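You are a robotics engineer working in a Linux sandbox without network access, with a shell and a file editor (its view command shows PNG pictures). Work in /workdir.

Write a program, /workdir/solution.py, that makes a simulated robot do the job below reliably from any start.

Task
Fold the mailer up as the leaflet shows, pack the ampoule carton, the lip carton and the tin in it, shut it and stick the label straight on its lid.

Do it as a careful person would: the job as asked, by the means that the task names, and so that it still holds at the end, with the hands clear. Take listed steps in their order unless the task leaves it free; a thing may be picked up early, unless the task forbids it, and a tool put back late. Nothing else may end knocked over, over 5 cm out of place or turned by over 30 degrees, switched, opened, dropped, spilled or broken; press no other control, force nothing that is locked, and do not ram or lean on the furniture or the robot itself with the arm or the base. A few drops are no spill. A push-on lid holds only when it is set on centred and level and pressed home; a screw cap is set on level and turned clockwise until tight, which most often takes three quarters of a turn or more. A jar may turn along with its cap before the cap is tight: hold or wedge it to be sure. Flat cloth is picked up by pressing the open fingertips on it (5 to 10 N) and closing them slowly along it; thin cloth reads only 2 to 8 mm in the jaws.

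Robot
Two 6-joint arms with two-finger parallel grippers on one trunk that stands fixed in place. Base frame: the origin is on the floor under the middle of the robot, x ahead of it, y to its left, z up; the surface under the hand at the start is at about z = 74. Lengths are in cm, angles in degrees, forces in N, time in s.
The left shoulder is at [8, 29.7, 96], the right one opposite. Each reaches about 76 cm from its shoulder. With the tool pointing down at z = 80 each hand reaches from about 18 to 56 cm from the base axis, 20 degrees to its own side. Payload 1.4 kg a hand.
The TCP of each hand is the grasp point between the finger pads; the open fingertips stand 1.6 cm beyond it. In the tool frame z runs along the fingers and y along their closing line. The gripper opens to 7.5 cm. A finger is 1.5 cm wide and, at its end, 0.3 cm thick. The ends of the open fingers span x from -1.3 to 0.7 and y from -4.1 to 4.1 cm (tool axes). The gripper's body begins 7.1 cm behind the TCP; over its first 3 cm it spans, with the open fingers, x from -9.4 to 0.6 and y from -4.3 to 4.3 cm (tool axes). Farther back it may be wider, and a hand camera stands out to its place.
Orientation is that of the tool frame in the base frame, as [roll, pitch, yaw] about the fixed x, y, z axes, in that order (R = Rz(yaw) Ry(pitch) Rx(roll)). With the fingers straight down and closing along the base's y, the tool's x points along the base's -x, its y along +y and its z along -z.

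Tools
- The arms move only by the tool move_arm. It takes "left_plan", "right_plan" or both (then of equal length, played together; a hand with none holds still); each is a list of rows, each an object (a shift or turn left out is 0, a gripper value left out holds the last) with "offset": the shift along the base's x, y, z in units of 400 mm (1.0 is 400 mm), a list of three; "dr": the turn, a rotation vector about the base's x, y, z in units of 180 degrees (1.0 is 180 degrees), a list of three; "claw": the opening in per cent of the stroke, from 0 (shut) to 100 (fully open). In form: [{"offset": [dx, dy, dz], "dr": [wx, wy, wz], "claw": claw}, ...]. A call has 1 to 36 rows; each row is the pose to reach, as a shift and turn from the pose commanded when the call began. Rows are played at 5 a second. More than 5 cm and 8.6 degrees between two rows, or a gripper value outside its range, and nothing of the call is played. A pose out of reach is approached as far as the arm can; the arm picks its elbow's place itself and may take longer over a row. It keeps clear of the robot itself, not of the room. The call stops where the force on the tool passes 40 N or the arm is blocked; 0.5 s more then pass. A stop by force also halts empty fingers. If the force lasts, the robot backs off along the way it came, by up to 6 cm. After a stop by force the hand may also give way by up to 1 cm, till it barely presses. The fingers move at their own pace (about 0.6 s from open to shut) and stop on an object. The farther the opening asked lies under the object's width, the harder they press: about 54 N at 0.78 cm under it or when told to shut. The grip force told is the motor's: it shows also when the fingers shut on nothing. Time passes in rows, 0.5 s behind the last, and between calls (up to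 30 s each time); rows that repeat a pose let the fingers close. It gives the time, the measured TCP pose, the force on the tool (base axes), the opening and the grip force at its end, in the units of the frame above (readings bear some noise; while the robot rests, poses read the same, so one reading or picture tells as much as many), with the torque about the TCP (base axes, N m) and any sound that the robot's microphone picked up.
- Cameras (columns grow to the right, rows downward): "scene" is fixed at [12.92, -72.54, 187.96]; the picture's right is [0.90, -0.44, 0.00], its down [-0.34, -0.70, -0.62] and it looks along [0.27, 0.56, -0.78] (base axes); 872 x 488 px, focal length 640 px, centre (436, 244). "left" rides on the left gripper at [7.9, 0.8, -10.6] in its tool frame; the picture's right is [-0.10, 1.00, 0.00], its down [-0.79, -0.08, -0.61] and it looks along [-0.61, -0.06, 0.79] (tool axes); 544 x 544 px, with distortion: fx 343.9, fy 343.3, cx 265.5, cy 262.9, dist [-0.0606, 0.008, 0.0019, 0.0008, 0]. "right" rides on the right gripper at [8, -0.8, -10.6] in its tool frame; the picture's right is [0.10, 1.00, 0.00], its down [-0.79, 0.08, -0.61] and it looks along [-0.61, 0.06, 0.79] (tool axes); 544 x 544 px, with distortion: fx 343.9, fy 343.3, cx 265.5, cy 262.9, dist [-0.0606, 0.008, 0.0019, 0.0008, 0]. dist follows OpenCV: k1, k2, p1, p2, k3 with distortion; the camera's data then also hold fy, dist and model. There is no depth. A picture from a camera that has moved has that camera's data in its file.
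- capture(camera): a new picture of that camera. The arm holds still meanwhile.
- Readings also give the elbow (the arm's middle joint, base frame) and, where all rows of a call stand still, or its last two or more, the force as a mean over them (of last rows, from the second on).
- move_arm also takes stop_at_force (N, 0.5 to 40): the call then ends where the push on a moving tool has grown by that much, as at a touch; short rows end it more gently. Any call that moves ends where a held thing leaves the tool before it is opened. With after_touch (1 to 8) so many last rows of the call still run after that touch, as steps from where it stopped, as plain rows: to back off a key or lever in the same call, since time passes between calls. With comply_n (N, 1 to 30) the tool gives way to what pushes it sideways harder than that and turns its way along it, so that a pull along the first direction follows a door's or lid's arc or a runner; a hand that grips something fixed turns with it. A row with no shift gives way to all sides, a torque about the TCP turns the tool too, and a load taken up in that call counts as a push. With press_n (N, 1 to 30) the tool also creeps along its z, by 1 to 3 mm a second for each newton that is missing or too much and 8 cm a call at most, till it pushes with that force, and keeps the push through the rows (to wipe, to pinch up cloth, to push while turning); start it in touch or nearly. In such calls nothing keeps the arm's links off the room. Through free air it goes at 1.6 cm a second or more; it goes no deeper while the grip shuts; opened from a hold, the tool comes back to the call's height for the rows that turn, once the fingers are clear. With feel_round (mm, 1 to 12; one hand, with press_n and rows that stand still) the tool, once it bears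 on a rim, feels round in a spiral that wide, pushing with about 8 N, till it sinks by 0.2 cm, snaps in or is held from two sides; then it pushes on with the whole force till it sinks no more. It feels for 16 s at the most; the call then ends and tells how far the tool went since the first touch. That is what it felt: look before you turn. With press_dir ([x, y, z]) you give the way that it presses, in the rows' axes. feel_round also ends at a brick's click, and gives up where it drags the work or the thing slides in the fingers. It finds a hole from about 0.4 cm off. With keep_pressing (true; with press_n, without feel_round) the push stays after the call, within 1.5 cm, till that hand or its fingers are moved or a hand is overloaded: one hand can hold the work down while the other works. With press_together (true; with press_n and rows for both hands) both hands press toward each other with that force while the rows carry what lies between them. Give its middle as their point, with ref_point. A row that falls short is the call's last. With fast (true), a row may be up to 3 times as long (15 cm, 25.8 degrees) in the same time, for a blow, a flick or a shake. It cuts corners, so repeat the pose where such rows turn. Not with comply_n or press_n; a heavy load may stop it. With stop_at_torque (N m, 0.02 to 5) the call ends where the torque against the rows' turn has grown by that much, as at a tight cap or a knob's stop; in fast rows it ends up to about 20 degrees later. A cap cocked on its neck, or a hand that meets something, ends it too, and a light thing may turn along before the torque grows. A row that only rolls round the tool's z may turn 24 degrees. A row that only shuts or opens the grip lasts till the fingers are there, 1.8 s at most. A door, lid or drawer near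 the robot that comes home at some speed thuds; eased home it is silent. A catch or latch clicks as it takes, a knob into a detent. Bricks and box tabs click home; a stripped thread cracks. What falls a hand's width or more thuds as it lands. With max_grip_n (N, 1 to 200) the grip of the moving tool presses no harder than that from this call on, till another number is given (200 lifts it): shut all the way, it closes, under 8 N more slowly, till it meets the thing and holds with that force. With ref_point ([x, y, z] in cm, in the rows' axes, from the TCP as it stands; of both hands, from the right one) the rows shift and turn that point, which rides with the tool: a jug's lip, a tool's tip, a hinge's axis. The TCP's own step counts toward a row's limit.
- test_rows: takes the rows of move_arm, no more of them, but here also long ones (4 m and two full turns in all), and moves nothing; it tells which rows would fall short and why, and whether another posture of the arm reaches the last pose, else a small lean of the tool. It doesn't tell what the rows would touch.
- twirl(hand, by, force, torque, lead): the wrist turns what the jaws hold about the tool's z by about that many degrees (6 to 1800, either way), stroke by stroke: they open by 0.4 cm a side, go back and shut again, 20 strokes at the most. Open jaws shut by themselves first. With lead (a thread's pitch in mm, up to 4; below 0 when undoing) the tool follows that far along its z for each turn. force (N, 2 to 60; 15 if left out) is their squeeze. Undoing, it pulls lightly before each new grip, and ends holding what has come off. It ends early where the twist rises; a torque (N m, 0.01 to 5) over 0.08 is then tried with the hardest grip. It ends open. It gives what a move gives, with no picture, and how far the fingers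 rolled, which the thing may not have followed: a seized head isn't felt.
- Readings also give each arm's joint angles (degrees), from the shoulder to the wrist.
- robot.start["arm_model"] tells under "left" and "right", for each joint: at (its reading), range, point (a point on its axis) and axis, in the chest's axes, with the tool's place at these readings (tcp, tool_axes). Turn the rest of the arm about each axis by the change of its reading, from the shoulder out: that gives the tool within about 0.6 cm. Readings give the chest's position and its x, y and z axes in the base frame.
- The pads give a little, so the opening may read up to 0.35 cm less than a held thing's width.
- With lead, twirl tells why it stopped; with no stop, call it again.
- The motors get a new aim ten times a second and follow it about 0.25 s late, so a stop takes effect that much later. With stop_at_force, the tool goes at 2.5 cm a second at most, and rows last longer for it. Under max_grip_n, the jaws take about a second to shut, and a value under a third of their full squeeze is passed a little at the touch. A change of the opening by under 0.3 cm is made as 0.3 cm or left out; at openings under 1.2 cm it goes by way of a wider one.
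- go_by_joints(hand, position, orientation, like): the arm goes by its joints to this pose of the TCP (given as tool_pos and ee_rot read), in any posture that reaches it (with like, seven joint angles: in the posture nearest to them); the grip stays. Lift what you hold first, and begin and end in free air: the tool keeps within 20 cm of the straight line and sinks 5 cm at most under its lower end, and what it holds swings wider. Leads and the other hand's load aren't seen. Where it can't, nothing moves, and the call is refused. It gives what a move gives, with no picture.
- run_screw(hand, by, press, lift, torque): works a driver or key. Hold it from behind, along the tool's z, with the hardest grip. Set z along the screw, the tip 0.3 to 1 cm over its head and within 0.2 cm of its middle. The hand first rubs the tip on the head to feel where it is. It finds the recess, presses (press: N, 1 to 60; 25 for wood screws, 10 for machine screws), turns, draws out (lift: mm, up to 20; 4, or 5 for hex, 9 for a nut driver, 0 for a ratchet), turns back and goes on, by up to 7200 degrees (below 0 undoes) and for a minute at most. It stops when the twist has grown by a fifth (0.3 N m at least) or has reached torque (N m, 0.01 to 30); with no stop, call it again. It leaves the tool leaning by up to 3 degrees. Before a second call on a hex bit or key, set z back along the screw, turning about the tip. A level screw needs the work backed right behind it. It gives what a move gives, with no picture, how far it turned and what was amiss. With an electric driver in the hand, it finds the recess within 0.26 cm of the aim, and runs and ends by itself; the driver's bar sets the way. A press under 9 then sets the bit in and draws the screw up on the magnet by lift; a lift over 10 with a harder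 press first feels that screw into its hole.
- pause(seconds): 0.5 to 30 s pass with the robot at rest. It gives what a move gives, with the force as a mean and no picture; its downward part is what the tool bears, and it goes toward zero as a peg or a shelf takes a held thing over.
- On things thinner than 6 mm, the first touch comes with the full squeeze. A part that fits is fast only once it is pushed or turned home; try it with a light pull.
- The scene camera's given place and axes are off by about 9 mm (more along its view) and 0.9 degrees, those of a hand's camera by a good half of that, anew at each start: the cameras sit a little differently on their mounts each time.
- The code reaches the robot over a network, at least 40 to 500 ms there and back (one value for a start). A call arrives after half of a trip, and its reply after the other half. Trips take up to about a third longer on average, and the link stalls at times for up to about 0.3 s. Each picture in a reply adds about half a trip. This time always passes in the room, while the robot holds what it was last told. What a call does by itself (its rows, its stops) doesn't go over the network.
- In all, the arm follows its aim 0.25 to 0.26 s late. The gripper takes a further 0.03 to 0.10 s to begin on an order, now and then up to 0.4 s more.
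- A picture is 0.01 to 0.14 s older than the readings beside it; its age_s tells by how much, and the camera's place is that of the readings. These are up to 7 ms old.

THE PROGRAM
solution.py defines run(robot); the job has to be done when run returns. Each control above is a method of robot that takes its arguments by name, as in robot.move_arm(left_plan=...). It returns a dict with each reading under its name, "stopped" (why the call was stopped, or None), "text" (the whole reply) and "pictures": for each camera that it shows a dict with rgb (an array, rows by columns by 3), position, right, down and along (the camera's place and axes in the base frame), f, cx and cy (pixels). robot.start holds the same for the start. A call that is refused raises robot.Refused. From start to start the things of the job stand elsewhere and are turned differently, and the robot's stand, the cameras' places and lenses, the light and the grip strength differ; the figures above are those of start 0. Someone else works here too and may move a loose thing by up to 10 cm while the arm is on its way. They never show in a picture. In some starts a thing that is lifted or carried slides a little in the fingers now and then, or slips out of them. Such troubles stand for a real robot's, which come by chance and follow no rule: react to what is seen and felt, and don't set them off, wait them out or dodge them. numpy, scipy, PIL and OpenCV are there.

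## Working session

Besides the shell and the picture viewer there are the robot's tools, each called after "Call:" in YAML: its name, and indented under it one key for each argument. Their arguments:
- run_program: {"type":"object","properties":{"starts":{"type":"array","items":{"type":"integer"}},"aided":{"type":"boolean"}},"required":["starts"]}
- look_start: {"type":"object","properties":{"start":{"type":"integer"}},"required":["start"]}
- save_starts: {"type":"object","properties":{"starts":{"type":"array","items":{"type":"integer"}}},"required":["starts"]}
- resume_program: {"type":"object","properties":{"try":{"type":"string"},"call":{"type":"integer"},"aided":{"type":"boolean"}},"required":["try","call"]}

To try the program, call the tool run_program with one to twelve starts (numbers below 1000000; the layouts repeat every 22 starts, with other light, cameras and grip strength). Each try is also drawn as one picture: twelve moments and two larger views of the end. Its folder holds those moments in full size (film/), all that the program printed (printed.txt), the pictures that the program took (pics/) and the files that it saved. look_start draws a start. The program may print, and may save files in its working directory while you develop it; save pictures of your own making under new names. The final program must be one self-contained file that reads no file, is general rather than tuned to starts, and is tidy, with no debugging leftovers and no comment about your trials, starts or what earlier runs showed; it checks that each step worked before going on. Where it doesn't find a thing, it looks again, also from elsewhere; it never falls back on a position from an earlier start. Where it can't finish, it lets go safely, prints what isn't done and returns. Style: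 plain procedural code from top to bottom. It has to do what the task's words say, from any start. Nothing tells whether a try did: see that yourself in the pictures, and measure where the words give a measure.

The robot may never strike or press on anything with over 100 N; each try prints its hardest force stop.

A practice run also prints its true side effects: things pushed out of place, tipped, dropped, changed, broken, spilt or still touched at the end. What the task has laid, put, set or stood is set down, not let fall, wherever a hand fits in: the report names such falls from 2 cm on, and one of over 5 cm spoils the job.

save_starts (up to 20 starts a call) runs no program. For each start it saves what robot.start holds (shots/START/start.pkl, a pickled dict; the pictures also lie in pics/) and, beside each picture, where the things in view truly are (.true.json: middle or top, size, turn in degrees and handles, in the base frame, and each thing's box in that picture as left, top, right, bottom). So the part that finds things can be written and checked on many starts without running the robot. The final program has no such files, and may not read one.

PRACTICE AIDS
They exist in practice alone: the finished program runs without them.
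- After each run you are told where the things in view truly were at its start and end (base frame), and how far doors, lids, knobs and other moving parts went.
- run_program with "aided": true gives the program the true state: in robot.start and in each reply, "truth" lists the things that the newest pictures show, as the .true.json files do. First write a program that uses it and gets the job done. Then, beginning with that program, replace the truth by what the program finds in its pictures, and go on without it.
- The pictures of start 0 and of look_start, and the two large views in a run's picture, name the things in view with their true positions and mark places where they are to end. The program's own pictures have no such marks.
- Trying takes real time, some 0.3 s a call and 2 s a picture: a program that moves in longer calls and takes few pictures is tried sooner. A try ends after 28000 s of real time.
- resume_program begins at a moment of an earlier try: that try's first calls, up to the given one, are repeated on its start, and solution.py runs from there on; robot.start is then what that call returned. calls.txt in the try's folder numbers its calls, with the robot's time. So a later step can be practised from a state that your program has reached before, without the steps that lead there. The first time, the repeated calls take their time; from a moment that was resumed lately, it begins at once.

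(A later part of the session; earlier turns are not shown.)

View /workdir/runs/085_start100/film.png

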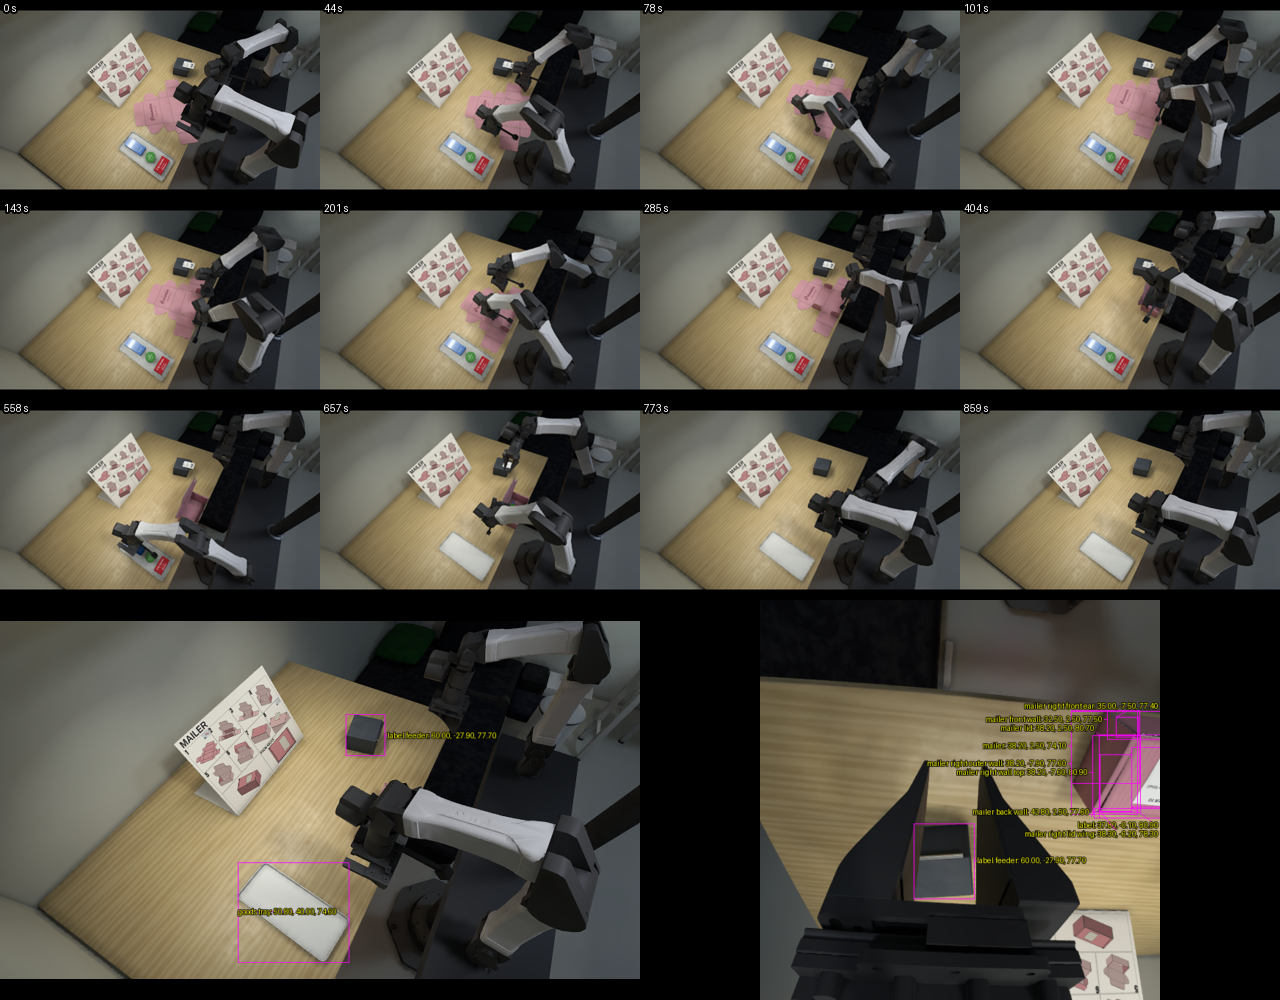

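```bash
cd /workdir && awk '/== 428_shut_lid/,/== 451/' runs/085_start107/log.txt | cut -c1-250 | head -60; cat src/35_look.py | sed -n 1,150p
```

```text
== 428_shut_lid t=857.5
#430 cap l 38.3,0.4,-91 t0 bw:90 fw:90 llW:94 rbe:90 rfe:90 riw:87 rlW:172 row:90 rwT:93 tf:53
   fit l ok sh 0.47 st 0.00 n260 cam 0.1 0.0 M 38.6 -0.5 -91 (d 0.3 -0.9 -0.4) lW:66/94
#431 shut_lid l tip 2.2 4.0 17.3 err 0.2 0.4 1.2 F -1 5 10 g4.06 | 38.4,0.4,-91 t1 bw:90 llW:94 lwT:90 l:2 rbe:90 rfe:90 riw:87 rlW:172 row:90 rwT:93 tf:100
#432 shut_lid r tip 15.4 5.0 16.0 err 0.1 0.1 0.6 F -2 -2 -1 g4.68 | 38.8,0.6,-89 t0 bw:90 liw:89 llW:94 lwT:90 l:6 rbe:90 riw:87 rlW:104 row:90 rwT:92 tf:106
#434 shut_lid l tip 2.4 -4.0 7.1 err 0.4 -0.0 -0.5 F -2 1 16 g4.37 | 38.8,0.7,-89 t0 bw:91 fw:89 lbe:90 lfe:90 liw:89 llW:94 low:90 lwT:90 l:91 rlW:103 tf:88
#435 shut_lid l tip 1.9 -3.8 15.9 err -0.1 0.1 0.3 F -1 2 -2 g4.37 | 38.8,0.7,-89 t0 fw:89 lfe:90 liw:89 llW:94 lwT:90 l:91 rbe:90 rlW:103 row:90 rwT:92 tf:88
#436 cap l 38.8,0.7,-89 t0 fw:89 lfe:90 liw:89 llW:94 lwT:90 l:91 rbe:90 rlW:103 row:90 rwT:92 tf:88
   fit l ok sh 0.73 st 0.00 n377 cam 0.0 0.0 M 39.0 0.3 -89 (d 0.2 -0.4 -0.3) l:89/91 lW:66/94
== 436_fold_lid_flaps t=882.4
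PRINT Trying again, as the left hand finds no posture for its work.
#437 back_off l tip 1.2 -4.0 16.1 err -0.0 0.2 0.3 F 0 -1 -1 g6.16 | 38.8,0.7,-89 t0 fw:89 lfe:90 llW:94 lwT:90 l:91 rbe:90 riw:87 rlW:103 row:90 rwT:92 tf:88
#437 back_off r tip 16.4 4.1 16.1 err -0.0 0.0 0.0 F -0 1 -2 g6.47 | 38.8,0.7,-89 t0 fw:89 lfe:90 llW:94 lwT:90 l:91 rbe:90 riw:87 rlW:103 row:90 rwT:92 tf:88
#438 back_off r tip 16.4 3.9 25.3 err -0.1 -0.1 0.2 F -0 0 -2 g6.47 | 38.8,0.7,-89 t0 bw:91 fw:89 lfe:90 liw:89 llW:94 low:90 lwT:90 l:91 rlW:103 rwT:92 tf:88
#439 back_off l tip 1.1 -4.1 25.0 err -0.1 0.2 0.2 F 5 -8 -5 g6.16 | 38.8,0.7,-89 t0 fw:89 lfe:90 llW:94 lwT:90 l:91 rbe:90 riw:87 rlW:103 row:90 rwT:92 tf:88
#442 cap l 38.8,0.7,-89 t0 lbe:90 lfe:90 liw:89 llW:94 low:90 lwT:90 rfe:90 row:90 rwT:92
#443 cap r 38.8,0.7,-89 t0 lbe:90 lfe:90 liw:89 llW:94 low:90 lwT:90 rfe:90 row:90 rwT:92
#446 cap l 38.8,0.7,-89 t0 lfe:90 liw:89 llW:94 low:90 lwT:90 l:91 rfe:90 riw:87 rlW:103 row:90 rwT:92
#447 cap r 38.8,0.7,-89 t0 lfe:90 liw:89 llW:94 low:90 lwT:90 l:91 rfe:90 riw:87 rlW:103 row:90 rwT:92
#450 cap l 38.8,0.7,-89 t0 lbe:90 lfe:90 liw:89 llW:94 low:90 lwT:90 rfe:90 riw:87 rlW:103 row:90 rwT:92
#451 cap r 38.8,0.7,-89 t0 lbe:90 lfe:90 liw:89 llW:94 low:90 lwT:90 rfe:90 riw:87 rlW:103 row:90 rwT:92
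   fit l ok sh 0.78 st 0.01 n725 cam 0.0 0.0 M 39.0 0.1 -89 (d 0.2 -0.6 -0.2) l:91/91 lW:66/94
   fit r ok sh 0.84 st 0.00 n665 cam 0.0 0.1 M 39.0 0.3 -89 (d 0.2 -0.4 -0.0) l:90/91 lW:66/94
   fit l ok sh 0.76 st 0.01 n263 cam 0.0 0.0 M 39.0 0.3 -89 (d 0.2 -0.4 -0.1) l:84/91 lW:68/94
   fit r ok sh 0.88 st 0.01 n258 cam 0.0 0.0 M 38.9 0.3 -89 (d 0.1 -0.4 -0.1) l:84/91 lW:66/94
   fit r ok sh 0.78 st 0.01 n221 cam 0.0 0.1 M 39.0 0.2 -89 (d 0.2 -0.5 -0.1) l:90/91 lW:66/94
   fit l ok sh 0.85 st 0.00 n153 cam 0.1 0.2 M 39.0 0.4 -89 (d 0.2 -0.3 -0.1) l:60/91 lW:66/94
   label True [ 46.45 -35.88 -86.53] [ 46.3 -35.6 -87. ]
== 451_fold_lid_flaps t=915.3


# ---------------------------------------------------------------- following the mailer

# What is estimated together: the errors of both arms and the mailer's pose. S.doubt is its covariance.
PARTS = {'left': slice(0, 12), 'right': slice(12, 24), 'mailer': slice(24, 27)}
ARM_SPREAD = np.array([0.8, 0.8, 1.2, 3.5, 2, 3.5, 1.1, 0.8, 0.5, 0.6, 0.7, 0.4])
POSTURE_SPREAD = np.array([0.1, 0.1, 0.1, 0.22, 0.22, 0.22, 0, 0, 0])
STILL, NUDGED, SHOVED, MOVED = (0.12, 0.12, 0.3), (1, 1, 4), (2.5, 2.5, 9), (8, 8, 25)


def picture(hand):
    return view_of(hand, S.robot.capture(camera=hand)['pictures'][hand])


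def bearing(hand, read):
    """How the error of fingertips that read like this, and the mailer's pose, depend on what is estimated."""
    q, tips = joints_of(hand, [read]), as_true(hand, read)
    p, R = tip_poses(hand, q + 0.01 * np.eye(6), S.error[hand])
    slopes = np.zeros((9, 27))
    slopes[:6, PARTS[hand]] = np.c_[np.c_[p - tips.p, turn_between(tips.R, R)].T / 0.01, np.eye(6)]
    slopes[6:, PARTS['mailer']] = np.eye(3)
    return slopes


def first_doubt():
    """The joints may be off by degrees, but the resting fingertips only by millimetres."""
    doubt = np.diag(np.r_[ARM_SPREAD, ARM_SPREAD, MOVED] ** 2)
    slopes = np.vstack([bearing(hand, reading(hand))[:3] for hand in HANDS])
    return doubt - doubt @ slopes.T @ np.linalg.solve(slopes @ doubt @ slopes.T + 0.35 ** 2 * np.eye(6), slopes @ doubt)


def best_fit(view, poses, guesses, spread):
    """Fits the mailer from each of these poses, and then from each guess at a fold."""
    place_camera(view)
    fit = SimpleNamespace(view=view, slopes=bearing(view.hand, view.read[view.hand]), all_doubt=S.doubt + np.diag(np.r_[np.zeros(24), spread] ** 2))
    fit.prior = fit.slopes @ fit.all_doubt @ fit.slopes.T + np.diag(POSTURE_SPREAD ** 2)
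    doubt = np.diag(np.r_[np.zeros(9), [14 if name in guesses else 3 for name in NAMES[1:]]] ** 2)
    doubt[:9, :9] = fit.prior

    def tried(pose, folds, **options):
        result = fitted(view, np.r_[np.zeros(6), pose, [folds[name] for name in NAMES[1:]]], doubt, **options)
        return result.merit, pose, folds, result
    folds = {**S.folds, **{name: angles[0] for name, angles in guesses.items()}}
    if len(poses) > 3:
        rough = sorted((tried(pose, folds, scales=(45, 32, 22, 14, 9)) for pose in poses), key=lambda t: -t[0])
        poses = [result.state[6:9] for *_, result in rough[:3]]
    best = max((tried(pose, folds) for pose in poses), key=lambda t: t[0])
    for name, angles in guesses.items():
        rival = max([best] + [tried(best[1], {**best[2], name: angle}) for angle in angles[1:]], key=lambda t: t[0])
        best = rival if rival[0] > best[0] + 0.012 else best
    vars(fit).update(vars(best[3]), pose=best[1], guessed=list(guesses))
    return fit


def learn(fit):
    """Takes a fit over into the estimates, if it explains its picture."""
    if fit.stray > 0.2 or fit.share < (0.3 if fit.stray > 0.05 else 0.15):
        return False
    gain = fit.all_doubt @ fit.slopes.T @ np.linalg.inv(fit.prior)
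    change = gain @ (fit.state[:9] - np.r_[np.zeros(6), fit.pose])
    S.doubt = fit.all_doubt - gain @ (fit.prior - fit.doubt[:9, :9]) @ gain.T
    S.mailer = np.r_[fit.state[6:8], wrap(fit.state[8] + 90) - 90]
    for hand in HANDS:
        aim = as_read(hand, S.aim[hand])
        S.error[hand] = S.error[hand] + change[PARTS[hand]]
        S.aim[hand] = as_true(hand, aim)
    for name, angle, variance in zip(NAMES[1:], fit.state[9:], np.diag(fit.doubt)[9:]):
        if name in fit.guessed or variance < 2:
            S.folds[name] = angle
    place_camera(fit.view)
    return True


def look(hand, guesses=None, spread=NUDGED):
    """Takes a picture and brings the mailer's pose and folds up to date.

    Guesses are angles that folds may have; the first holds unless the picture speaks for another.
    A picture that shows little of the mailer need only agree with what is known.
    """
    view = picture(hand)
    for allowed in (spread, SHOVED):
        fit = best_fit(view, [S.mailer], guesses or {}, allowed)
        if learn(fit) or not guesses and fit.stray < 0.08 and len(view.edges) > 40:
            return view
    raise Failed('the mailer is not as expected')


# ---------------------------------------------------------------- finding the other things

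# Length, width and height, in the order of packing.
GOODS = {'ampoule carton': (11.5, 5.2, 1.6), 'lip carton': (8.5, 4.6, 1.6), 'tin': (5.6, 5.6, 1.7)}
TRAY_FLOOR = 0.4
LABEL_HALF = np.array([3.0, 4.0])


def block(long, wide, low, high):
    return np.array([*product((-long / 2, long / 2), (-wide / 2, wide / 2), (low, high))])


LABEL_CORNERS, FEEDER_CORNERS = block(*2 * LABEL_HALF, -0.005, 0.005), block(12, 10.5, 0, FEEDER_TOP)
# How far ahead of its own middle the feeder holds the label out.
LABEL_FED = 4.3


def patches(mask, least=150, thinnest=1):
    """The outlines of the patches in a mask, largest first."""
    mask = cv2.morphologyEx(cv2.morphologyEx(mask.astype(np.uint8), cv2.MORPH_OPEN, disc(1)), cv2.MORPH_CLOSE, disc(4))
    cv2.drawContours(mask, cv2.findContours(mask, cv2.RETR_EXTERNAL, cv2.CHAIN_APPROX_NONE)[0], -1, 1, cv2.FILLED)
    contours = cv2.findContours(cv2.morphologyEx(mask, cv2.MORPH_OPEN, disc(thinnest)), cv2.RETR_EXTERNAL, cv2.CHAIN_APPROX_NONE)[0]
    return [c[:, 0].astype(float) for c in sorted(contours, key=cv2.contourArea, reverse=True) if cv2.contourArea(c) > least]


def outside_of(corners, pixels):
    """How many pixels each of these lies outside the convex hull of the corners."""
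    hull = corners[cv2.convexHull(np.float32(corners), returnPoints=False)[:, 0]]
    normals = (np.roll(hull, -1, 0) - hull)[:, ::-1] * (1, -1)
    normals /= np.maximum(length(normals), 1e-9)[:, None]
    return (pixels @ normals.T - (hull * normals).sum(1)).max(1) + 0.5


def own_outline(view, patch):
    """The points of a patch's outline that may be a convex body's own, and not those of print, glare or what hides it."""
    return patch[(outside_of(patch, patch) > -2) & in_sight(view, patch)]


def misses_of(view, corners, pixels):
    """How many pixels each of these lies off a convex body's outline. The body's sides may be too dark to tell."""
    shown = projected(view, view.eye, corners)[0]
    return np.maximum(outside_of(shown, pixels), 0) + np.minimum(outside_of(shown[1::2], pixels), 0)


def fitted_body(view, corners, patch):
    """The pose on the table of a convex body with this outline, and the share of a whole outline that bears it out.

    The corners are listed in pairs: one of the underside, and the one above it.
    """
    pixels, place = own_outline(view, patch), on_level(view, patch.mean(0)[None], corners[1, 2])[0]
    if len(pixels) < 30:
        return None, 0
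    slack = max(2.2, 0.2 * view.f / length(place - view.eye[0]))

    def misses(pose):
        return misses_of(view, placed(pose, corners), pixels) * 2.2 / slack
    fits = [least_squares(misses, (*place[:2], yaw), x_scale=(1, 1, 10), loss='soft_l1', max_nfev=20) for yaw in (0, 45, 90, 135)]
    pose = least_squares(misses, min(fits, key=lambda fit: fit.cost).x, x_scale=(1, 1, 10), loss='cauchy', max_nfev=20).x
    whole = cv2.arcLength(cv2.convexHull(np.float32(projected(view, view.eye, placed(pose, corners))[0])), True)
    return pose, ((abs(misses(pose)) < 2.2).sum() - (misses(pose) > 5).sum()) / (0.9 * whole)
```

```bash
cd /workdir && cat src/70_run.py; sed -n 1,251p src/30_vision.py
```

```text
# ---------------------------------------------------------------- the job

def set_up(robot):
    S.robot, S.reply, S.clicks, S.wariness, S.label_laid, S.label_pressed = robot, robot.start, 0, 0.0, False, False
    S.aim, S.lead, S.held, S.places, S.unsure, S.packed, S.latched = {}, {}, {}, {}, [], [], set()
    S.error, S.mount, S.cast, S.load, S.bears_at = (dict.fromkeys(HANDS, value) for value in (NO_ERROR, np.zeros(3), np.zeros(2), NO_LOAD, 0))
    S.mailer, S.folds, S.clutter = np.zeros(3), dict.fromkeys(NAMES[1:], 0.0), np.zeros((0, 3))
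    S.sent, S.doubt = {hand: reading(hand) for hand in HANDS}, first_doubt()
    for hand in HANDS:
        stay(hand)


def back_off():
    """Both hands stop pushing, let go of the mailer and draw back the way that has the most room."""
    gaps = {}
    for hand in HANDS:
        stay(hand)
        gap, S.bears_at[hand] = reading(hand).gap, 0
        if lost_good(hand) and not isinstance(S.held.get(hand), Hold):
            forget_load(hand)
        gaps[hand] = 0 if hand in S.held else min(gap + 1.8 * (gap > 0.01), FULL_GAP)
    move({hand: [S.aim[hand]._replace(gap=gaps[hand])] for hand in HANDS}, settle=3, max_grip_n=22 if S.held else 200)
    for hand in sorted(HANDS, key=lambda hand: -S.aim[hand].p[2]):
        here, cloud, other = S.aim[hand], obstacles(), standing(OTHER[hand])

        def crowding(shift):
            arm = swept(hand, [here, shifted(here, shift)])
            return (np.maximum(2 - room_for(arm, cloud, other), 0) ** 2).mean() + 9 * max(-limit_margin(arm.q), 0)
        if here.p[2] < TABLE + 18:
            shifts = [up * Z - back * here.R[:, 2] for up, back in ((9, 0), (5, 5), (2, 9), (0, 10), (5, 0))]
            move({hand: [shifted(here, min(shifts, key=crowding))]}, cm=1.5)


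def put_back():
    """What a hand still holds is set down where it was taken."""
    for hand in list(S.held):
        *open_ways, gripping, lifted = S.taken_along
        travel(hand, lifted)
        stroke(hand, [gripping])
        forget_load(hand)
        grip(hand, open_ways[-1].gap)
        stroke(hand, open_ways[::-1])


def see_through(take_step, look_first, most_failures):
    """Takes steps until none is left. After one that fails, the hands let go and the table is looked over anew."""
    failures, upset = 0, False
    for _ in range(18 + most_failures):
        try:
            if upset:
                back_off()
            if upset or look_first:
                survey()
            S.unsure, upset, look_first = [], False, False
            if not take_step():
                return
        except (Failed, S.robot.Refused) as failure:
            failures, upset = failures + 1, True
            if failures > most_failures:
                raise Failed(failure)
            print(f'Trying again, as {failure}.')
    raise Failed('it took too many steps')


STAGES = [('folding the mailer', fold_next, True, 8), ('packing', pack_next, True, 8),
          ('shutting the lid', shut_next, False, 4), ('sticking the label on', label_next, False, 4)]


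def run(robot):
    set_up(robot)
    for number, (_, *stage) in enumerate(STAGES):
        try:
            see_through(*stage)
        except Failed as failure:
            print(f'Stopped, as {failure}. Not done: {", ".join(what for what, *_ in STAGES[number:])}.')
            break
    try:
        back_off()
        put_back()
        arrive({hand: parked(hand, S.aim[hand].gap) for hand in HANDS})
    except (Failed, robot.Refused) as failure:
        print(f'The hands could not be drawn right back, as {failure}.')


# ---------------------------------------------------------------- pictures

# The table's colour, as the logarithms of red and of blue over green.
WOOD = np.array([0.15, -0.37])
FINGER_END = np.array([(-1.2, 0, -0.95), (-0.6, 0, 0), (0.5, 0, 0), (0.5, 0.3, 0), (0.5, 0.62, -1.3)])


def smoothed(image, sigma):
    return cv2.GaussianBlur(image, (0, 0), sigma)


def disc(radius):
    return cv2.getStructuringElement(cv2.MORPH_ELLIPSE, (2 * radius + 1,) * 2)


def view_of(hand, data):
    """A hand camera's picture without distortion, with its pixels sorted by colour."""
    given, wanted = (np.array([[data['f'], 0, data['cx']], [0, fy, data['cy']], [0, 0, 1]]) for fy in (data['fy'], data['f']))
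    rgb = smoothed(cv2.undistort(data['rgb'], given, np.array(data['dist']), None, wanted).astype(np.float32), 1.2) + 2
    view = SimpleNamespace(hand=hand, rgb=rgb, bright=rgb.max(2), f=data['f'], centre=np.array([data['cx'], data['cy']]),
                           read={side: reading(side) for side in HANDS}, given=np.array(data['position']),
                           given_axes=Rotation.from_matrix(np.column_stack([data['right'], data['down'], data['along']])).as_matrix())
    lit, chroma = view.bright > 35, np.log(rgb[..., ::2] / rgb[..., 1:2])
    wood = (view.bright > 55) & (length(chroma - WOOD) < 0.2)
    if wood.mean() > 0.1:
        S.cast[hand] = np.median(chroma[wood], 0) - WOOD
    warm, cool = (chroma - S.cast[hand]).transpose(2, 0, 1)
    view.colours = {'card': lit & (warm + cool > 0.15) & (warm > 0.17) & (warm < 0.85),
                    'wood': (view.bright > 45) & (warm + cool < -0.07) & (cool < -0.2) & (warm > 0.05),
                    'white': (view.bright > 90) & (abs(warm) < 0.17) & (abs(cool + 0.04) < 0.18),
                    'grey': (warm < 0.17) & (cool > -0.17),
                    'ampoule carton': lit & (cool - warm > 0.3) & (cool > 0.12),
                    'lip carton': lit & (warm > 0.65) & (cool > -0.15),
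                    'tin': lit & (warm < -0.12) & (cool < -0.2)}
    place_camera(view)
    add_card_marks(view)
    return view


def place_camera(view):
    """Corrects the camera's given place by all that is known of the arm's error."""
    read = view.read[view.hand]
    view.tips = as_true(view.hand, read)
    turn = view.tips.R @ read.R.T
    view.eye = view.tips.p + turn @ (view.given - read.p) + view.tips.R @ S.mount[view.hand], turn @ view.given_axes


def eye_of(view, error):
    """The camera's place and axes if the fingertips are shifted and turned by this much more."""
    turn = turned(error[3:6])
    return view.tips.p + error[:3] + turn @ (view.eye[0] - view.tips.p), turn @ view.eye[1]


def rays_of(view, eye, pixels):
    return np.c_[(pixels - view.centre) / view.f, np.ones(len(pixels))] @ eye[1].T


def projected(view, eye, points):
    """Pixels and depths."""
    local = (points - eye[0]) @ eye[1]
    return view.centre + view.f * local[:, :2] / np.maximum(local[:, 2:], 0.5), local[:, 2]


def on_level(view, pixels, height):
    rays = rays_of(view, view.eye, pixels)
    return view.eye[0] + rays * (TABLE + height - view.eye[0][2]) / np.minimum(rays[:, 2:], -0.02)


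def in_sight(view, pixels):
    """Which of these pixels lie in the picture and surely do not show the robot."""
    rays = rays_of(view, view.eye, pixels)
    rays /= length(rays)[:, None]
    clear = ((pixels > 3) & (pixels < np.array(view.bright.shape[::-1]) - 4)).all(1)
    for hand, read in view.read.items():
        centres, radii = arm_balls(hand, joints_of(hand, [read]), [read.gap], S.error[hand])
        centres, radii = centres[0] - view.eye[0], radii + (0.55 if hand == view.hand else 1.2)
        apart = length(centres) > radii + 0.3
        clear &= (rays @ centres[apart].T < np.sqrt(length(centres[apart]) ** 2 - radii[apart] ** 2)).all(1)
    return clear


def at_pixels(image, pixels):
    columns, rows = np.clip(np.round(pixels).astype(int), 0, np.array(image.shape[1::-1]) - 1).T
    return image[rows, columns]


def mount_error(view):
    """How far a hand's camera sits from its given place, in tool axes, from the outline of the open fingertips."""
    tips, eye = view.tips, view.eye
    points, normals = [], []
    for side in (-1, 1):
        corners = tips.p + (FINGER_END * (1, side, 1) + side * tips.gap / 2 * Y) @ tips.R.T
        pixels = projected(view, eye, corners)[0]
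        for k in range(len(corners) - 1):
            normal = (pixels[k + 1] - pixels[k])[::-1] * (1, -1)
            points += [*np.linspace(corners[k], corners[k + 1], 8)[1:-1]]
            normals += [normal / length(normal) * np.sign(normal @ (pixels[k] - pixels.mean(0)))] * 6
    shade, best = np.log(view.bright), np.zeros(3)
    for step in (0.09, 0.02):
        shifts = best + step * np.array([*product(range(-14, 15), range(-14, 15), range(-16, 17, 2))]) @ eye[1].T
        pixels = projected(view, eye, (points - shifts[:, None]).reshape(-1, 3))[0].reshape(len(shifts), -1, 2)
        outer, inner = (cv2.remap(shade, np.float32(pixels + side * np.array(normals)), None, cv2.INTER_LINEAR) for side in (2, -2))
        contrast = np.minimum((np.exp(outer - inner) - 1) / (np.exp(outer - inner) + 1), 0.9)
        best, found = shifts[contrast.mean(1).argmax()], contrast[contrast.mean(1).argmax()]
    return S.mount[view.hand] + best @ tips.R if np.percentile(found, 15) > 0.15 else None


def without_print(view):
    """The card in a picture, without the small patches of its colour that lie on white, as on the leaflet."""
    card = view.colours['card']
    count, labels = cv2.connectedComponents(card.astype(np.uint8))
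    around = cv2.dilate(labels.astype(np.float32), disc(5)).astype(int)
    area, white, wood = (np.bincount(around[mask], minlength=count) for mask in (card, view.colours['white'], view.colours['wood']))
    return card & ((white <= wood) | (area > 0.3 * area.max()))[labels]


def add_card_marks(view):
    """Adds the card's edges (pixels and outward normals) and a grid of pixels that show card or bare table."""
    pink = smoothed(view.rgb @ np.float32([1, -2, 1]), 0.8)
    scale = 125 / np.maximum(cv2.dilate(pink, disc(4)), 14)
    slopes = [cv2.Sobel(pink, cv2.CV_32F, *order) * scale for order in ((1, 0), (0, 1))]
    pixels = np.argwhere(cv2.Canny(*(slope.astype(np.int16) for slope in slopes), 60, 110, L2gradient=True))[::2, ::-1].astype(float)
    normals = -np.column_stack([at_pixels(slope, pixels) for slope in slopes])
    normals /= length(normals)[:, None]
    card = without_print(view)
    keep = at_pixels(card, pixels - 2 * normals) & at_pixels(card, pixels - 4 * normals) & in_sight(view, pixels)
    pixels, normals = pixels[keep], normals[keep]
    both = at_pixels(card, pixels + 3 * normals) & at_pixels(card, pixels + 6 * normals)
    view.edges, view.normals = np.vstack([pixels, pixels[both]]), np.vstack([normals, -normals[both]])
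    grid = np.mgrid[4:card.shape[1]:8, 4:card.shape[0]:8].reshape(2, -1).T.astype(float)
    grid = grid[(at_pixels(card, grid) | at_pixels(view.colours['wood'], grid)) & in_sight(view, grid)]
    view.grid, view.on_card = grid, at_pixels(card, grid)


# ---------------------------------------------------------------- fitting the mailer to a picture

NAMES = list(PANELS)
CELL, CORNER = 0.05, np.array([-26, -14])


def flat_map():
    """The flat blank as a map that holds the number of the panel at each place, or -1."""
    image = np.full((900, 1040), -1, np.int16)
    for number, outline in [*enumerate(panel.outline for panel in PANELS.values()), *((-1, slot) for slot in SLOTS)]:
        cv2.fillPoly(image, [np.round(8 * (outline - CORNER) / CELL).astype(np.int32)], number, shift=3)
    return image


FLAT_MAP = flat_map()


def panel_at(points):
    return at_pixels(FLAT_MAP, (points - CORNER) / CELL)


def rim_samples():
    """Points round the panels: panel, place, direction along the rim, and the panel beyond if it is a hinge."""
    rows = []
    for outline in [panel.outline for panel in PANELS.values()] + SLOTS:
        for a, b in zip(outline, np.roll(outline, -1, 0)):
            count = int(np.ceil(length(b - a) / 0.3))
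            points = a + np.outer((np.arange(count) + 0.5) / count, b - a)
            for along in ((b - a) / length(b - a), (a - b) / length(b - a)):
                left = 0.09 * np.array([-along[1], along[0]])
                rows += [(inside, *p, *along, beyond) for p, inside, beyond in zip(points, panel_at(points + left), panel_at(points - left))
                         if inside >= 0 and inside != beyond]
    rows = np.unique(np.round(rows, 3), axis=0)
    return SimpleNamespace(panel=rows[:, 0].astype(int), place=rows[:, 1:3], along=rows[:, 3:5], beyond=rows[:, 5].astype(int))


def hangs_on(name, root):
    return name == root or name is not None and hangs_on(PANELS[name].parent, root)


RIM = rim_samples()
CARRIED_BY = np.array([[hangs_on(name, root) for root in NAMES[1:]] for name in NAMES])
HINGES = np.array([[(*panel.hinge, 0), np.cross(panel.runs, Z)] for panel in PANELS.values()])


def posed(state, origin):
    """The panels' axes and origins, and the camera's place in each panel's frame. A state is the camera's error, the pose and the folds."""
    frames = panel_frames(dict(zip(NAMES[1:], state[9:])))
    axes = about(Z, state[8]) @ np.array([frames[name][0] for name in NAMES])
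    origins = placed(state[6:9], [frames[name][1] for name in NAMES])
    return axes, origins, np.einsum('pij,pi->pj', axes, origin - origins)


def first_hit(axes, seen_from, rays):
    """After how many of its lengths each ray meets the card."""
    local = rays @ axes
    rise = np.where(abs(local[..., 2]) < 1e-6, 1e-6, local[..., 2])
    reach = (np.sign(seen_from[:, 2:]) * CARD / 2 - seen_from[:, 2:]) / rise
    met = panel_at((seen_from[:, None, :2] + reach[..., None] * local[..., :2]).reshape(-1, 2)).reshape(reach.shape)
    return np.where((met == np.arange(len(NAMES))[:, None]) & (reach > 0), reach, np.inf).min(0)


def visible_rim(view, state):
    """The edges that the camera should see: pixels, outward normals, and how far they move outward with the state."""
    eye = eye_of(view, state)
    axes, origins, seen_from = posed(state, eye[0])
    face = np.sign(seen_from[:, 2])
    points = np.einsum('nij,nj->ni', axes[RIM.panel], np.c_[RIM.place, face[RIM.panel] * CARD / 2]) + origins[RIM.panel]
    pixels, depth = projected(view, eye, points)
    fold = state[8 + np.maximum(RIM.panel, RIM.beyond)]
    keep = (RIM.beyond < 0) | (abs(fold) > 25) & ((face[RIM.panel] * fold < 0) | (face[RIM.beyond] * fold < 0))
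    keep &= (depth > 1.5) & (abs(pixels - view.centre) < 1.15 * view.centre).all(1)
    keep[keep] = first_hit(axes, seen_from, points[keep] - eye[0]) > 1 - 0.4 / depth[keep]
    points, pixels, depth, panel = points[keep], pixels[keep], depth[keep], RIM.panel[keep]
    outward = face[panel, None] * np.cross(np.einsum('nij,nj->ni', axes[panel, :, :2], RIM.along[keep]), eye[0] - points)
    normals = outward @ eye[1][:, :2]
    slope = outward * (view.f / depth / length(normals))[:, None]

    def turning(pivots):
        return np.radians(np.cross(points - pivots, slope))
    hinge_points, hinge_axes = np.einsum('pij,pkj->kpi', axes, HINGES)[:, 1:]
    folding = np.einsum('pni,pi->np', turning((hinge_points + origins[1:])[:, None]), hinge_axes) * CARRIED_BY[panel]
    moves = np.c_[-slope, -turning(view.tips.p + state[:3]), slope[:, :2], turning(origins[0])[:, 2], folding]
    return pixels, normals / length(normals)[:, None], moves


def matched(view, state, scale):
    """For each edge in the picture: how far it lies outside its partner on the model, its weight, and the partner's moves."""
    pixels, normals, moves = visible_rim(view, state)
    if len(pixels) == 0 or len(view.edges) == 0:
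        return np.zeros(0), np.zeros(0), np.zeros((0, len(state)))
    reach = 2.5 * scale + 6
    distance, partner = cKDTree(np.c_[pixels, reach * normals]).query(np.c_[view.edges, reach * view.normals])
    misses = ((view.edges - pixels[partner]) * normals[partner]).sum(1)
    return misses, 1 / (1 + (misses / scale) ** 2 + (distance / reach) ** 4) ** 2, moves[partner]


def stray_share(view, state):
    """The card that is seen outside the model and the table that is seen inside it, as a share of the card seen."""
    eye = eye_of(view, state)
    axes, _, seen_from = posed(state, eye[0])
    covered = np.isfinite(first_hit(axes, seen_from, rays_of(view, eye, view.grid)))
    return (covered != view.on_card).sum() / max(view.on_card.sum(), 1)


def fitted(view, start, doubt, scales=(32, 32, 22, 16, 11, 8, 6, 4, 3, 2, 2)):
    """Moves the model's edges onto the picture's, from coarse to fine. Doubts are covariances."""
    state, held = start.copy(), np.linalg.inv(doubt)
    for scale in scales:
        misses, weights, moves = matched(view, state, scale)
        pull = moves.T * weights / (3 * scale) ** 2
        information = pull @ moves + held
        state += np.linalg.solve(information, pull @ misses + held @ (start - state))
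    share, stray = weights.sum() / max(len(weights), 60), stray_share(view, state)
    return SimpleNamespace(state=state, doubt=np.linalg.inv(information), share=share, stray=stray, merit=share - stray)
```

```bash
cd /workdir && for d in runs/085_start1*; do echo $d; awk '/== .*_fold_lid_flaps/,0' $d/log.txt | grep -E "^==|fit |PRINT" | cut -c1-150 | awk '/shut_lid/{p=1} {a[NR]=$0} END{for(i=1;i<=NR;i++) if (a[i] ~ /shut_lid/) {print a[i-1]; print a[i+1]; print a[i+2]; break}}'; done; sed -n 150,280p src/35_look.py
```

```text
runs/085_start100
   fit l ok sh 0.68 st 0.01 n486 cam 0.0 0.1 M 37.8 2.4 -91 (d -0.4 0.1 1.3) lW:88/93
   fit l ok sh 0.61 st 0.00 n251 cam 0.0 0.0 M 37.6 2.1 -92 (d -0.6 -0.2 -0.0)
   fit l ok sh 0.62 st 0.00 n433 cam 0.0 0.0 M 37.8 2.8 -90 (d -0.5 0.4 0.2) l:85/91
runs/085_start101
   fit l ok sh 0.65 st 0.01 n399 cam 0.0 0.1 M 38.5 -0.3 -94 (d -0.4 -0.6 0.4) lW:90/93
   fit l ok sh 0.80 st 0.00 n315 cam 0.0 0.0 M 38.4 -0.6 -94 (d -0.5 -0.9 -0.3)
   fit l ok sh 0.71 st 0.02 n410 cam 0.0 0.0 M 38.4 -0.0 -93 (d -0.4 -0.6 0.1) l:92/91
runs/085_start102
   fit l ok sh 0.72 st 0.00 n364 cam 0.0 0.2 M 38.7 0.1 -90 (d -0.1 -0.3 1.6) lW:92/92
   fit l ok sh 0.77 st 0.02 n274 cam 0.1 0.0 M 38.3 -0.3 -93 (d -0.5 -0.7 -0.9)
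   fit l ok sh 0.62 st 0.01 n414 cam 0.0 0.1 M 38.5 0.2 -93 (d -0.3 -0.2 -1.7) l:89/91
runs/085_start103
   fit l ok sh 0.78 st 0.00 n382 cam 0.0 0.1 M 38.4 0.8 -90 (d 0.1 -0.2 1.2) lW:92/92
   fit l ok sh 0.68 st 0.01 n291 cam 0.1 0.0 M 38.2 0.4 -92 (d -0.1 -0.6 -0.8)
   fit l ok sh 0.57 st 0.01 n448 cam 0.0 0.0 M 38.1 0.9 -89 (d -0.2 -0.4 -1.4) l:88/91
runs/085_start104
   fit l ok sh 0.75 st 0.00 n371 cam 0.0 0.1 M 38.5 1.0 -91 (d -0.3 0.8 0.9) lW:91/94
   fit l ok sh 0.67 st 0.00 n286 cam 0.0 0.0 M 38.3 0.8 -92 (d -0.5 0.6 0.2)
   fit l ok sh 0.85 st 0.02 n342 cam 0.0 0.0 M 38.3 1.2 -90 (d -0.5 0.7 0.2) l:93/92 rW:98/115
runs/085_start105
   fit l ok sh 0.69 st 0.00 n354 cam 0.0 0.1 M 38.3 0.6 -92 (d -0.2 0.1 1.0) lW:91/92
   fit l ok sh 0.87 st 0.00 n236 cam 0.0 0.0 M 38.3 0.5 -93 (d -0.2 -0.0 -0.1)
   fit l ok sh 0.81 st 0.02 n328 cam 0.0 0.0 M 38.2 0.7 -91 (d -0.1 0.1 -0.1) l:90/91 rW:98/146
runs/085_start106
   fit l ok sh 0.74 st 0.01 n392 cam 0.0 0.0 M 36.3 0.2 -90 (d 0.3 -0.5 -0.2) tf:60/48 lW:90/92
   fit l ok sh 0.62 st 0.00 n255 cam 0.0 0.0 M 36.2 -0.7 -91 (d 0.2 -1.4 -0.6)
   fit l ok sh 0.74 st 0.00 n448 cam 0.0 0.0 M 36.3 0.3 -88 (d 0.1 -0.8 -0.3) l:93/92
runs/085_start107
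   fit l ok sh 0.63 st 0.02 n478 cam 0.0 0.1 M 38.8 0.2 -90 (d 0.5 -0.3 1.4) tf:65/53 lW:66/94
   fit l ok sh 0.47 st 0.00 n260 cam 0.1 0.0 M 38.6 -0.5 -91 (d 0.3 -0.9 -0.4) lW:66/94
   fit l ok sh 0.73 st 0.00 n377 cam 0.0 0.0 M 39.0 0.3 -89 (d 0.2 -0.4 -0.3) l:89/91 lW:66/94
runs/085_start108
   fit l ok sh 0.69 st 0.01 n445 cam 0.1 0.1 M 37.6 3.0 -89 (d 0.1 0.3 0.5) lW:92/94
   fit l ok sh 0.46 st 0.04 n311 cam 0.1 0.0 M 37.6 3.1 -93 (d 0.1 0.4 -1.7)
   fit l ok sh 0.58 st 0.01 n384 cam 0.0 0.0 M 37.8 3.2 -91 (d -0.1 0.4 -1.2) l:88/91 rW:98/121
runs/085_start109
   fit l ok sh 0.70 st 0.01 n415 cam 0.0 0.1 M 40.3 2.8 -88 (d -0.2 0.2 0.8) lW:90/93
   fit l ok sh 0.81 st 0.00 n250 cam 0.0 0.0 M 40.1 2.5 -89 (d -0.4 -0.1 -0.2)
   fit l ok sh 0.69 st 0.02 n389 cam 0.0 0.0 M 40.1 2.9 -88 (d -0.2 0.2 -0.3) l:90/91
runs/085_start110
   fit l ok sh 0.71 st 0.01 n388 cam 0.0 0.1 M 37.9 2.3 -89 (d 0.3 -0.2 0.6) lW:92/93
   fit l ok sh 0.76 st 0.00 n237 cam 0.0 0.0 M 37.8 2.0 -90 (d 0.1 -0.5 -0.5)
   fit l ok sh 0.72 st 0.00 n412 cam 0.0 0.0 M 37.9 2.1 -89 (d -0.1 -0.5 -0.8) l:87/92
runs/085_start111
   fit l ok sh 0.61 st 0.01 n374 cam 0.1 0.1 M 39.0 -0.6 -89 (d -0.1 -0.6 -0.1) tf:66/52 lW:88/93
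   fit l ok sh 0.59 st 0.01 n281 cam 0.0 0.0 M 38.8 -1.5 -90 (d -0.3 -1.5 -1.0) tf:64/52
   fit l ok sh 0.73 st 0.02 n454 cam 0.0 0.0 M 38.4 -0.7 -89 (d -0.1 -0.7 0.3) l:92/91

def find_label(views):
    """The label is a white rectangle at the feeder's height, with the dark feeder round it. It faces the robot."""
    found = [(0.35, None)]
    inside, around = ([(u, v, FEEDER_TOP) for u, v in spots] for spots in (product((-2, 0, 2), (0, 2, 3)), product((-4.3, 4.3), (1, 3, 5.5))))
    for view, (least, thinnest) in product(views, ((90, 6), (125, 9), (160, 9))):
        for patch in patches(view.colours['white'] & (view.bright > least), 600, thinnest)[:5]:
            pose, share = fitted_body(view, LABEL_CORNERS + FEEDER_TOP * Z, patch)
            if share > 0.35 and length(pose[:2] - shoulder('right')[:2]) < 64:
                pose[2] = wrap(pose[2] + 90, 180) - 90
                light, dark = (np.median(at_pixels(view.bright, projected(view, view.eye, placed(pose, spots))[0])) for spots in (inside, around))
                if dark < 0.6 * light:
                    found.append((share, pose))
    pose = max(found, key=lambda pair: pair[0])[1]
    if pose is not None:
        S.places['label'] = pose
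        if 'feeder' not in S.places or length(S.places['feeder'][:2] - pose[:2]) > 6.5:
            S.places['feeder'] = np.r_[placed(pose, (0, LABEL_FED, 0))[:2], pose[2]]
    return pose is not None


def find_feeder(view):
    """The feeder is the grey block under the label."""
    rows, columns = np.array(view.bright.shape) // 4
    seen = in_sight(view, 4.0 * np.argwhere(np.ones((rows, columns)))[:, ::-1] + 1.5).reshape(rows, columns)
    middle = projected(view, view.eye, placed(S.places['label'], [FEEDER_TOP * Z]))[0]
    for patch in patches(view.colours['grey'] * cv2.resize(np.uint8(seen), view.bright.shape[::-1]), 3000, 5):
        if outside_of(patch, middle)[0] < 0:
            pose, share = fitted_body(view, FEEDER_CORNERS, patch)
            if share > 0.4:
                S.places['feeder'] = np.r_[pose[:2], wrap(pose[2] + 90, 180) - 90]
                return True
    return False


def body_of(name, level):
    long, wide, high = GOODS[name]
    if long > wide:
        return block(long, wide, level, level + high)
    return np.array([(*np.multiply(cos_sin(angle), wide / 2), z) for angle in range(0, 360, 15) for z in (level, level + high)])


def find_good(views, name, level=TRAY_FLOOR):
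    """The pose of one of the goods, told by its colour, or None. Glare may part it in two."""
    found = [(None, 0.4)]
    for view in views:
        parts = patches(view.colours[name])[:2]
        found += [fitted_body(view, body_of(name, level), patch) for patch in parts + [np.vstack(parts) for _ in parts[1:]]]
    return max(found, key=lambda pair: pair[1])[0]


# ---------------------------------------------------------------- looking over the table

# The table as a grid of square centimetres.
TABLE_CELLS = np.stack(np.meshgrid(np.arange(10, 100), np.arange(-70, 70), [TABLE]), -1)[:, :, 0]
# Where the hands look from: place of the right hand, and its lean, forward tilt, yaw and spin.
LOOKOUTS = [((33, -33, 26), (0, 6, 0, 0)), ((32, -15, 26), (15, 5, 10, 0)), ((36, -15, 22), (15, 0, 0, 90))]
FURTHER_LOOKOUTS = [((36, -46, 26), (0, 12, 0, 0)), ((36, -22, 30), (-15, 22, 0, 0))]


def map_table(views):
    """Finds the table's front edge, the places where something stands on it, and the room round them."""
    cells = TABLE_CELLS.reshape(-1, 3)
    free, taken = np.zeros((2, len(cells)))
    for view in views:
        pixels, depth = projected(view, view.eye, cells)
        seen = in_sight(view, pixels) & (depth > 5)
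        axes, _, seen_from = posed(np.r_[np.zeros(6), S.mailer, [S.folds[name] for name in NAMES[1:]]], view.eye[0])
        hidden = np.isfinite(first_hit(axes, seen_from, cells - view.eye[0]))
        wood = at_pixels(view.colours['wood'], pixels)
        free += seen & wood
        taken += seen & ~wood & ~hidden
    free, taken = (image.reshape(TABLE_CELLS.shape[:2]) for image in (free, taken))
    ahead = TABLE_CELLS[0, :, 0]
    bare = (free > 3 * taken)[25:-25].sum(0) > 0.6 * (free + taken > 0)[25:-25].sum(0) + 5
    S.edge = ahead[bare.argmax()]
    clutter = cv2.morphologyEx(np.uint8((taken > 4 * free) & (ahead > S.edge + 1)), cv2.MORPH_OPEN, np.ones((3, 3), np.uint8))
    S.clutter = TABLE_CELLS[clutter > 0]
    S.room = cv2.distanceTransform(1 - clutter, cv2.DIST_L2, 5) - cv2.distanceTransform(clutter, cv2.DIST_L2, 5) - 0.5 + clutter


def room_at(points):
    return at_pixels(S.room, points[:, :2] - TABLE_CELLS[0, 0, :2])


def search_poses(view):
    """Poses round the middle of the card in a picture, in all turns."""
    height = mailer_points(S.folds)[:, 2].mean() - TABLE
    points = on_level(view, view.grid[view.on_card], height)
    middle = np.average(points, 0, length(points - view.eye[0]) ** 3)
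    own = (mailer_points(S.folds).mean(0) - placed(S.mailer, np.zeros(3))) @ about(Z, S.mailer[2])
    return [np.r_[(middle - about(Z, yaw) @ own)[:2], yaw] for yaw in range(0, 360, 15)]


def look_from(lookouts):
    views = []
    for (x, y, z), posture in lookouts:
        arrive({hand: at(hand, (-y, x, z), tool(*posture), FULL_GAP * (hand not in S.held), pose=(0, 0, -90)) for hand in HANDS})
        views += [picture(hand) for hand in HANDS]
    return views


def find_mailer(views, unsure=()):
    """Searches these views for the mailer, and for the angles of the folds that are unsure. Tells whether it was found."""
    found = False
    for view in sorted(views, key=lambda view: -len(view.edges)):
        place_camera(view)
        if len(view.edges) > 150:
            guesses = {name: (S.folds[name], *range(-30 if 'ear' in name else 0, 121, 30)) for name in unsure}
            fit = best_fit(view, [S.mailer], guesses, STILL if found else MOVED)
            if not found and fit.merit < 0.55:
                fit = max(fit, best_fit(view, search_poses(view), guesses, MOVED), key=lambda fit: fit.merit)
            found |= learn(fit)
    return found


def survey():
    """Looks over the table from several places. This also tells how far the hands and their cameras are off."""
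    S.views = []
    for lookouts in (LOOKOUTS, FURTHER_LOOKOUTS):
        S.views += look_from(lookouts)
        for hand in HANDS:
            if not S.mount[hand].any():
                errors = [error for error in (mount_error(view) for view in S.views if view.hand == hand) if error is not None]
                S.mount[hand] = np.median(errors, 0) if errors else S.mount[hand]
        found = find_mailer(S.views, S.unsure)
        for view in S.views:
            place_camera(view)
        if found and (find_label([view for view in S.views if view.hand == 'right']) or 'label' in S.places):
            return map_table(S.views)
    raise Failed('the label is not to be seen' if found else 'the mailer is not to be seen')
```

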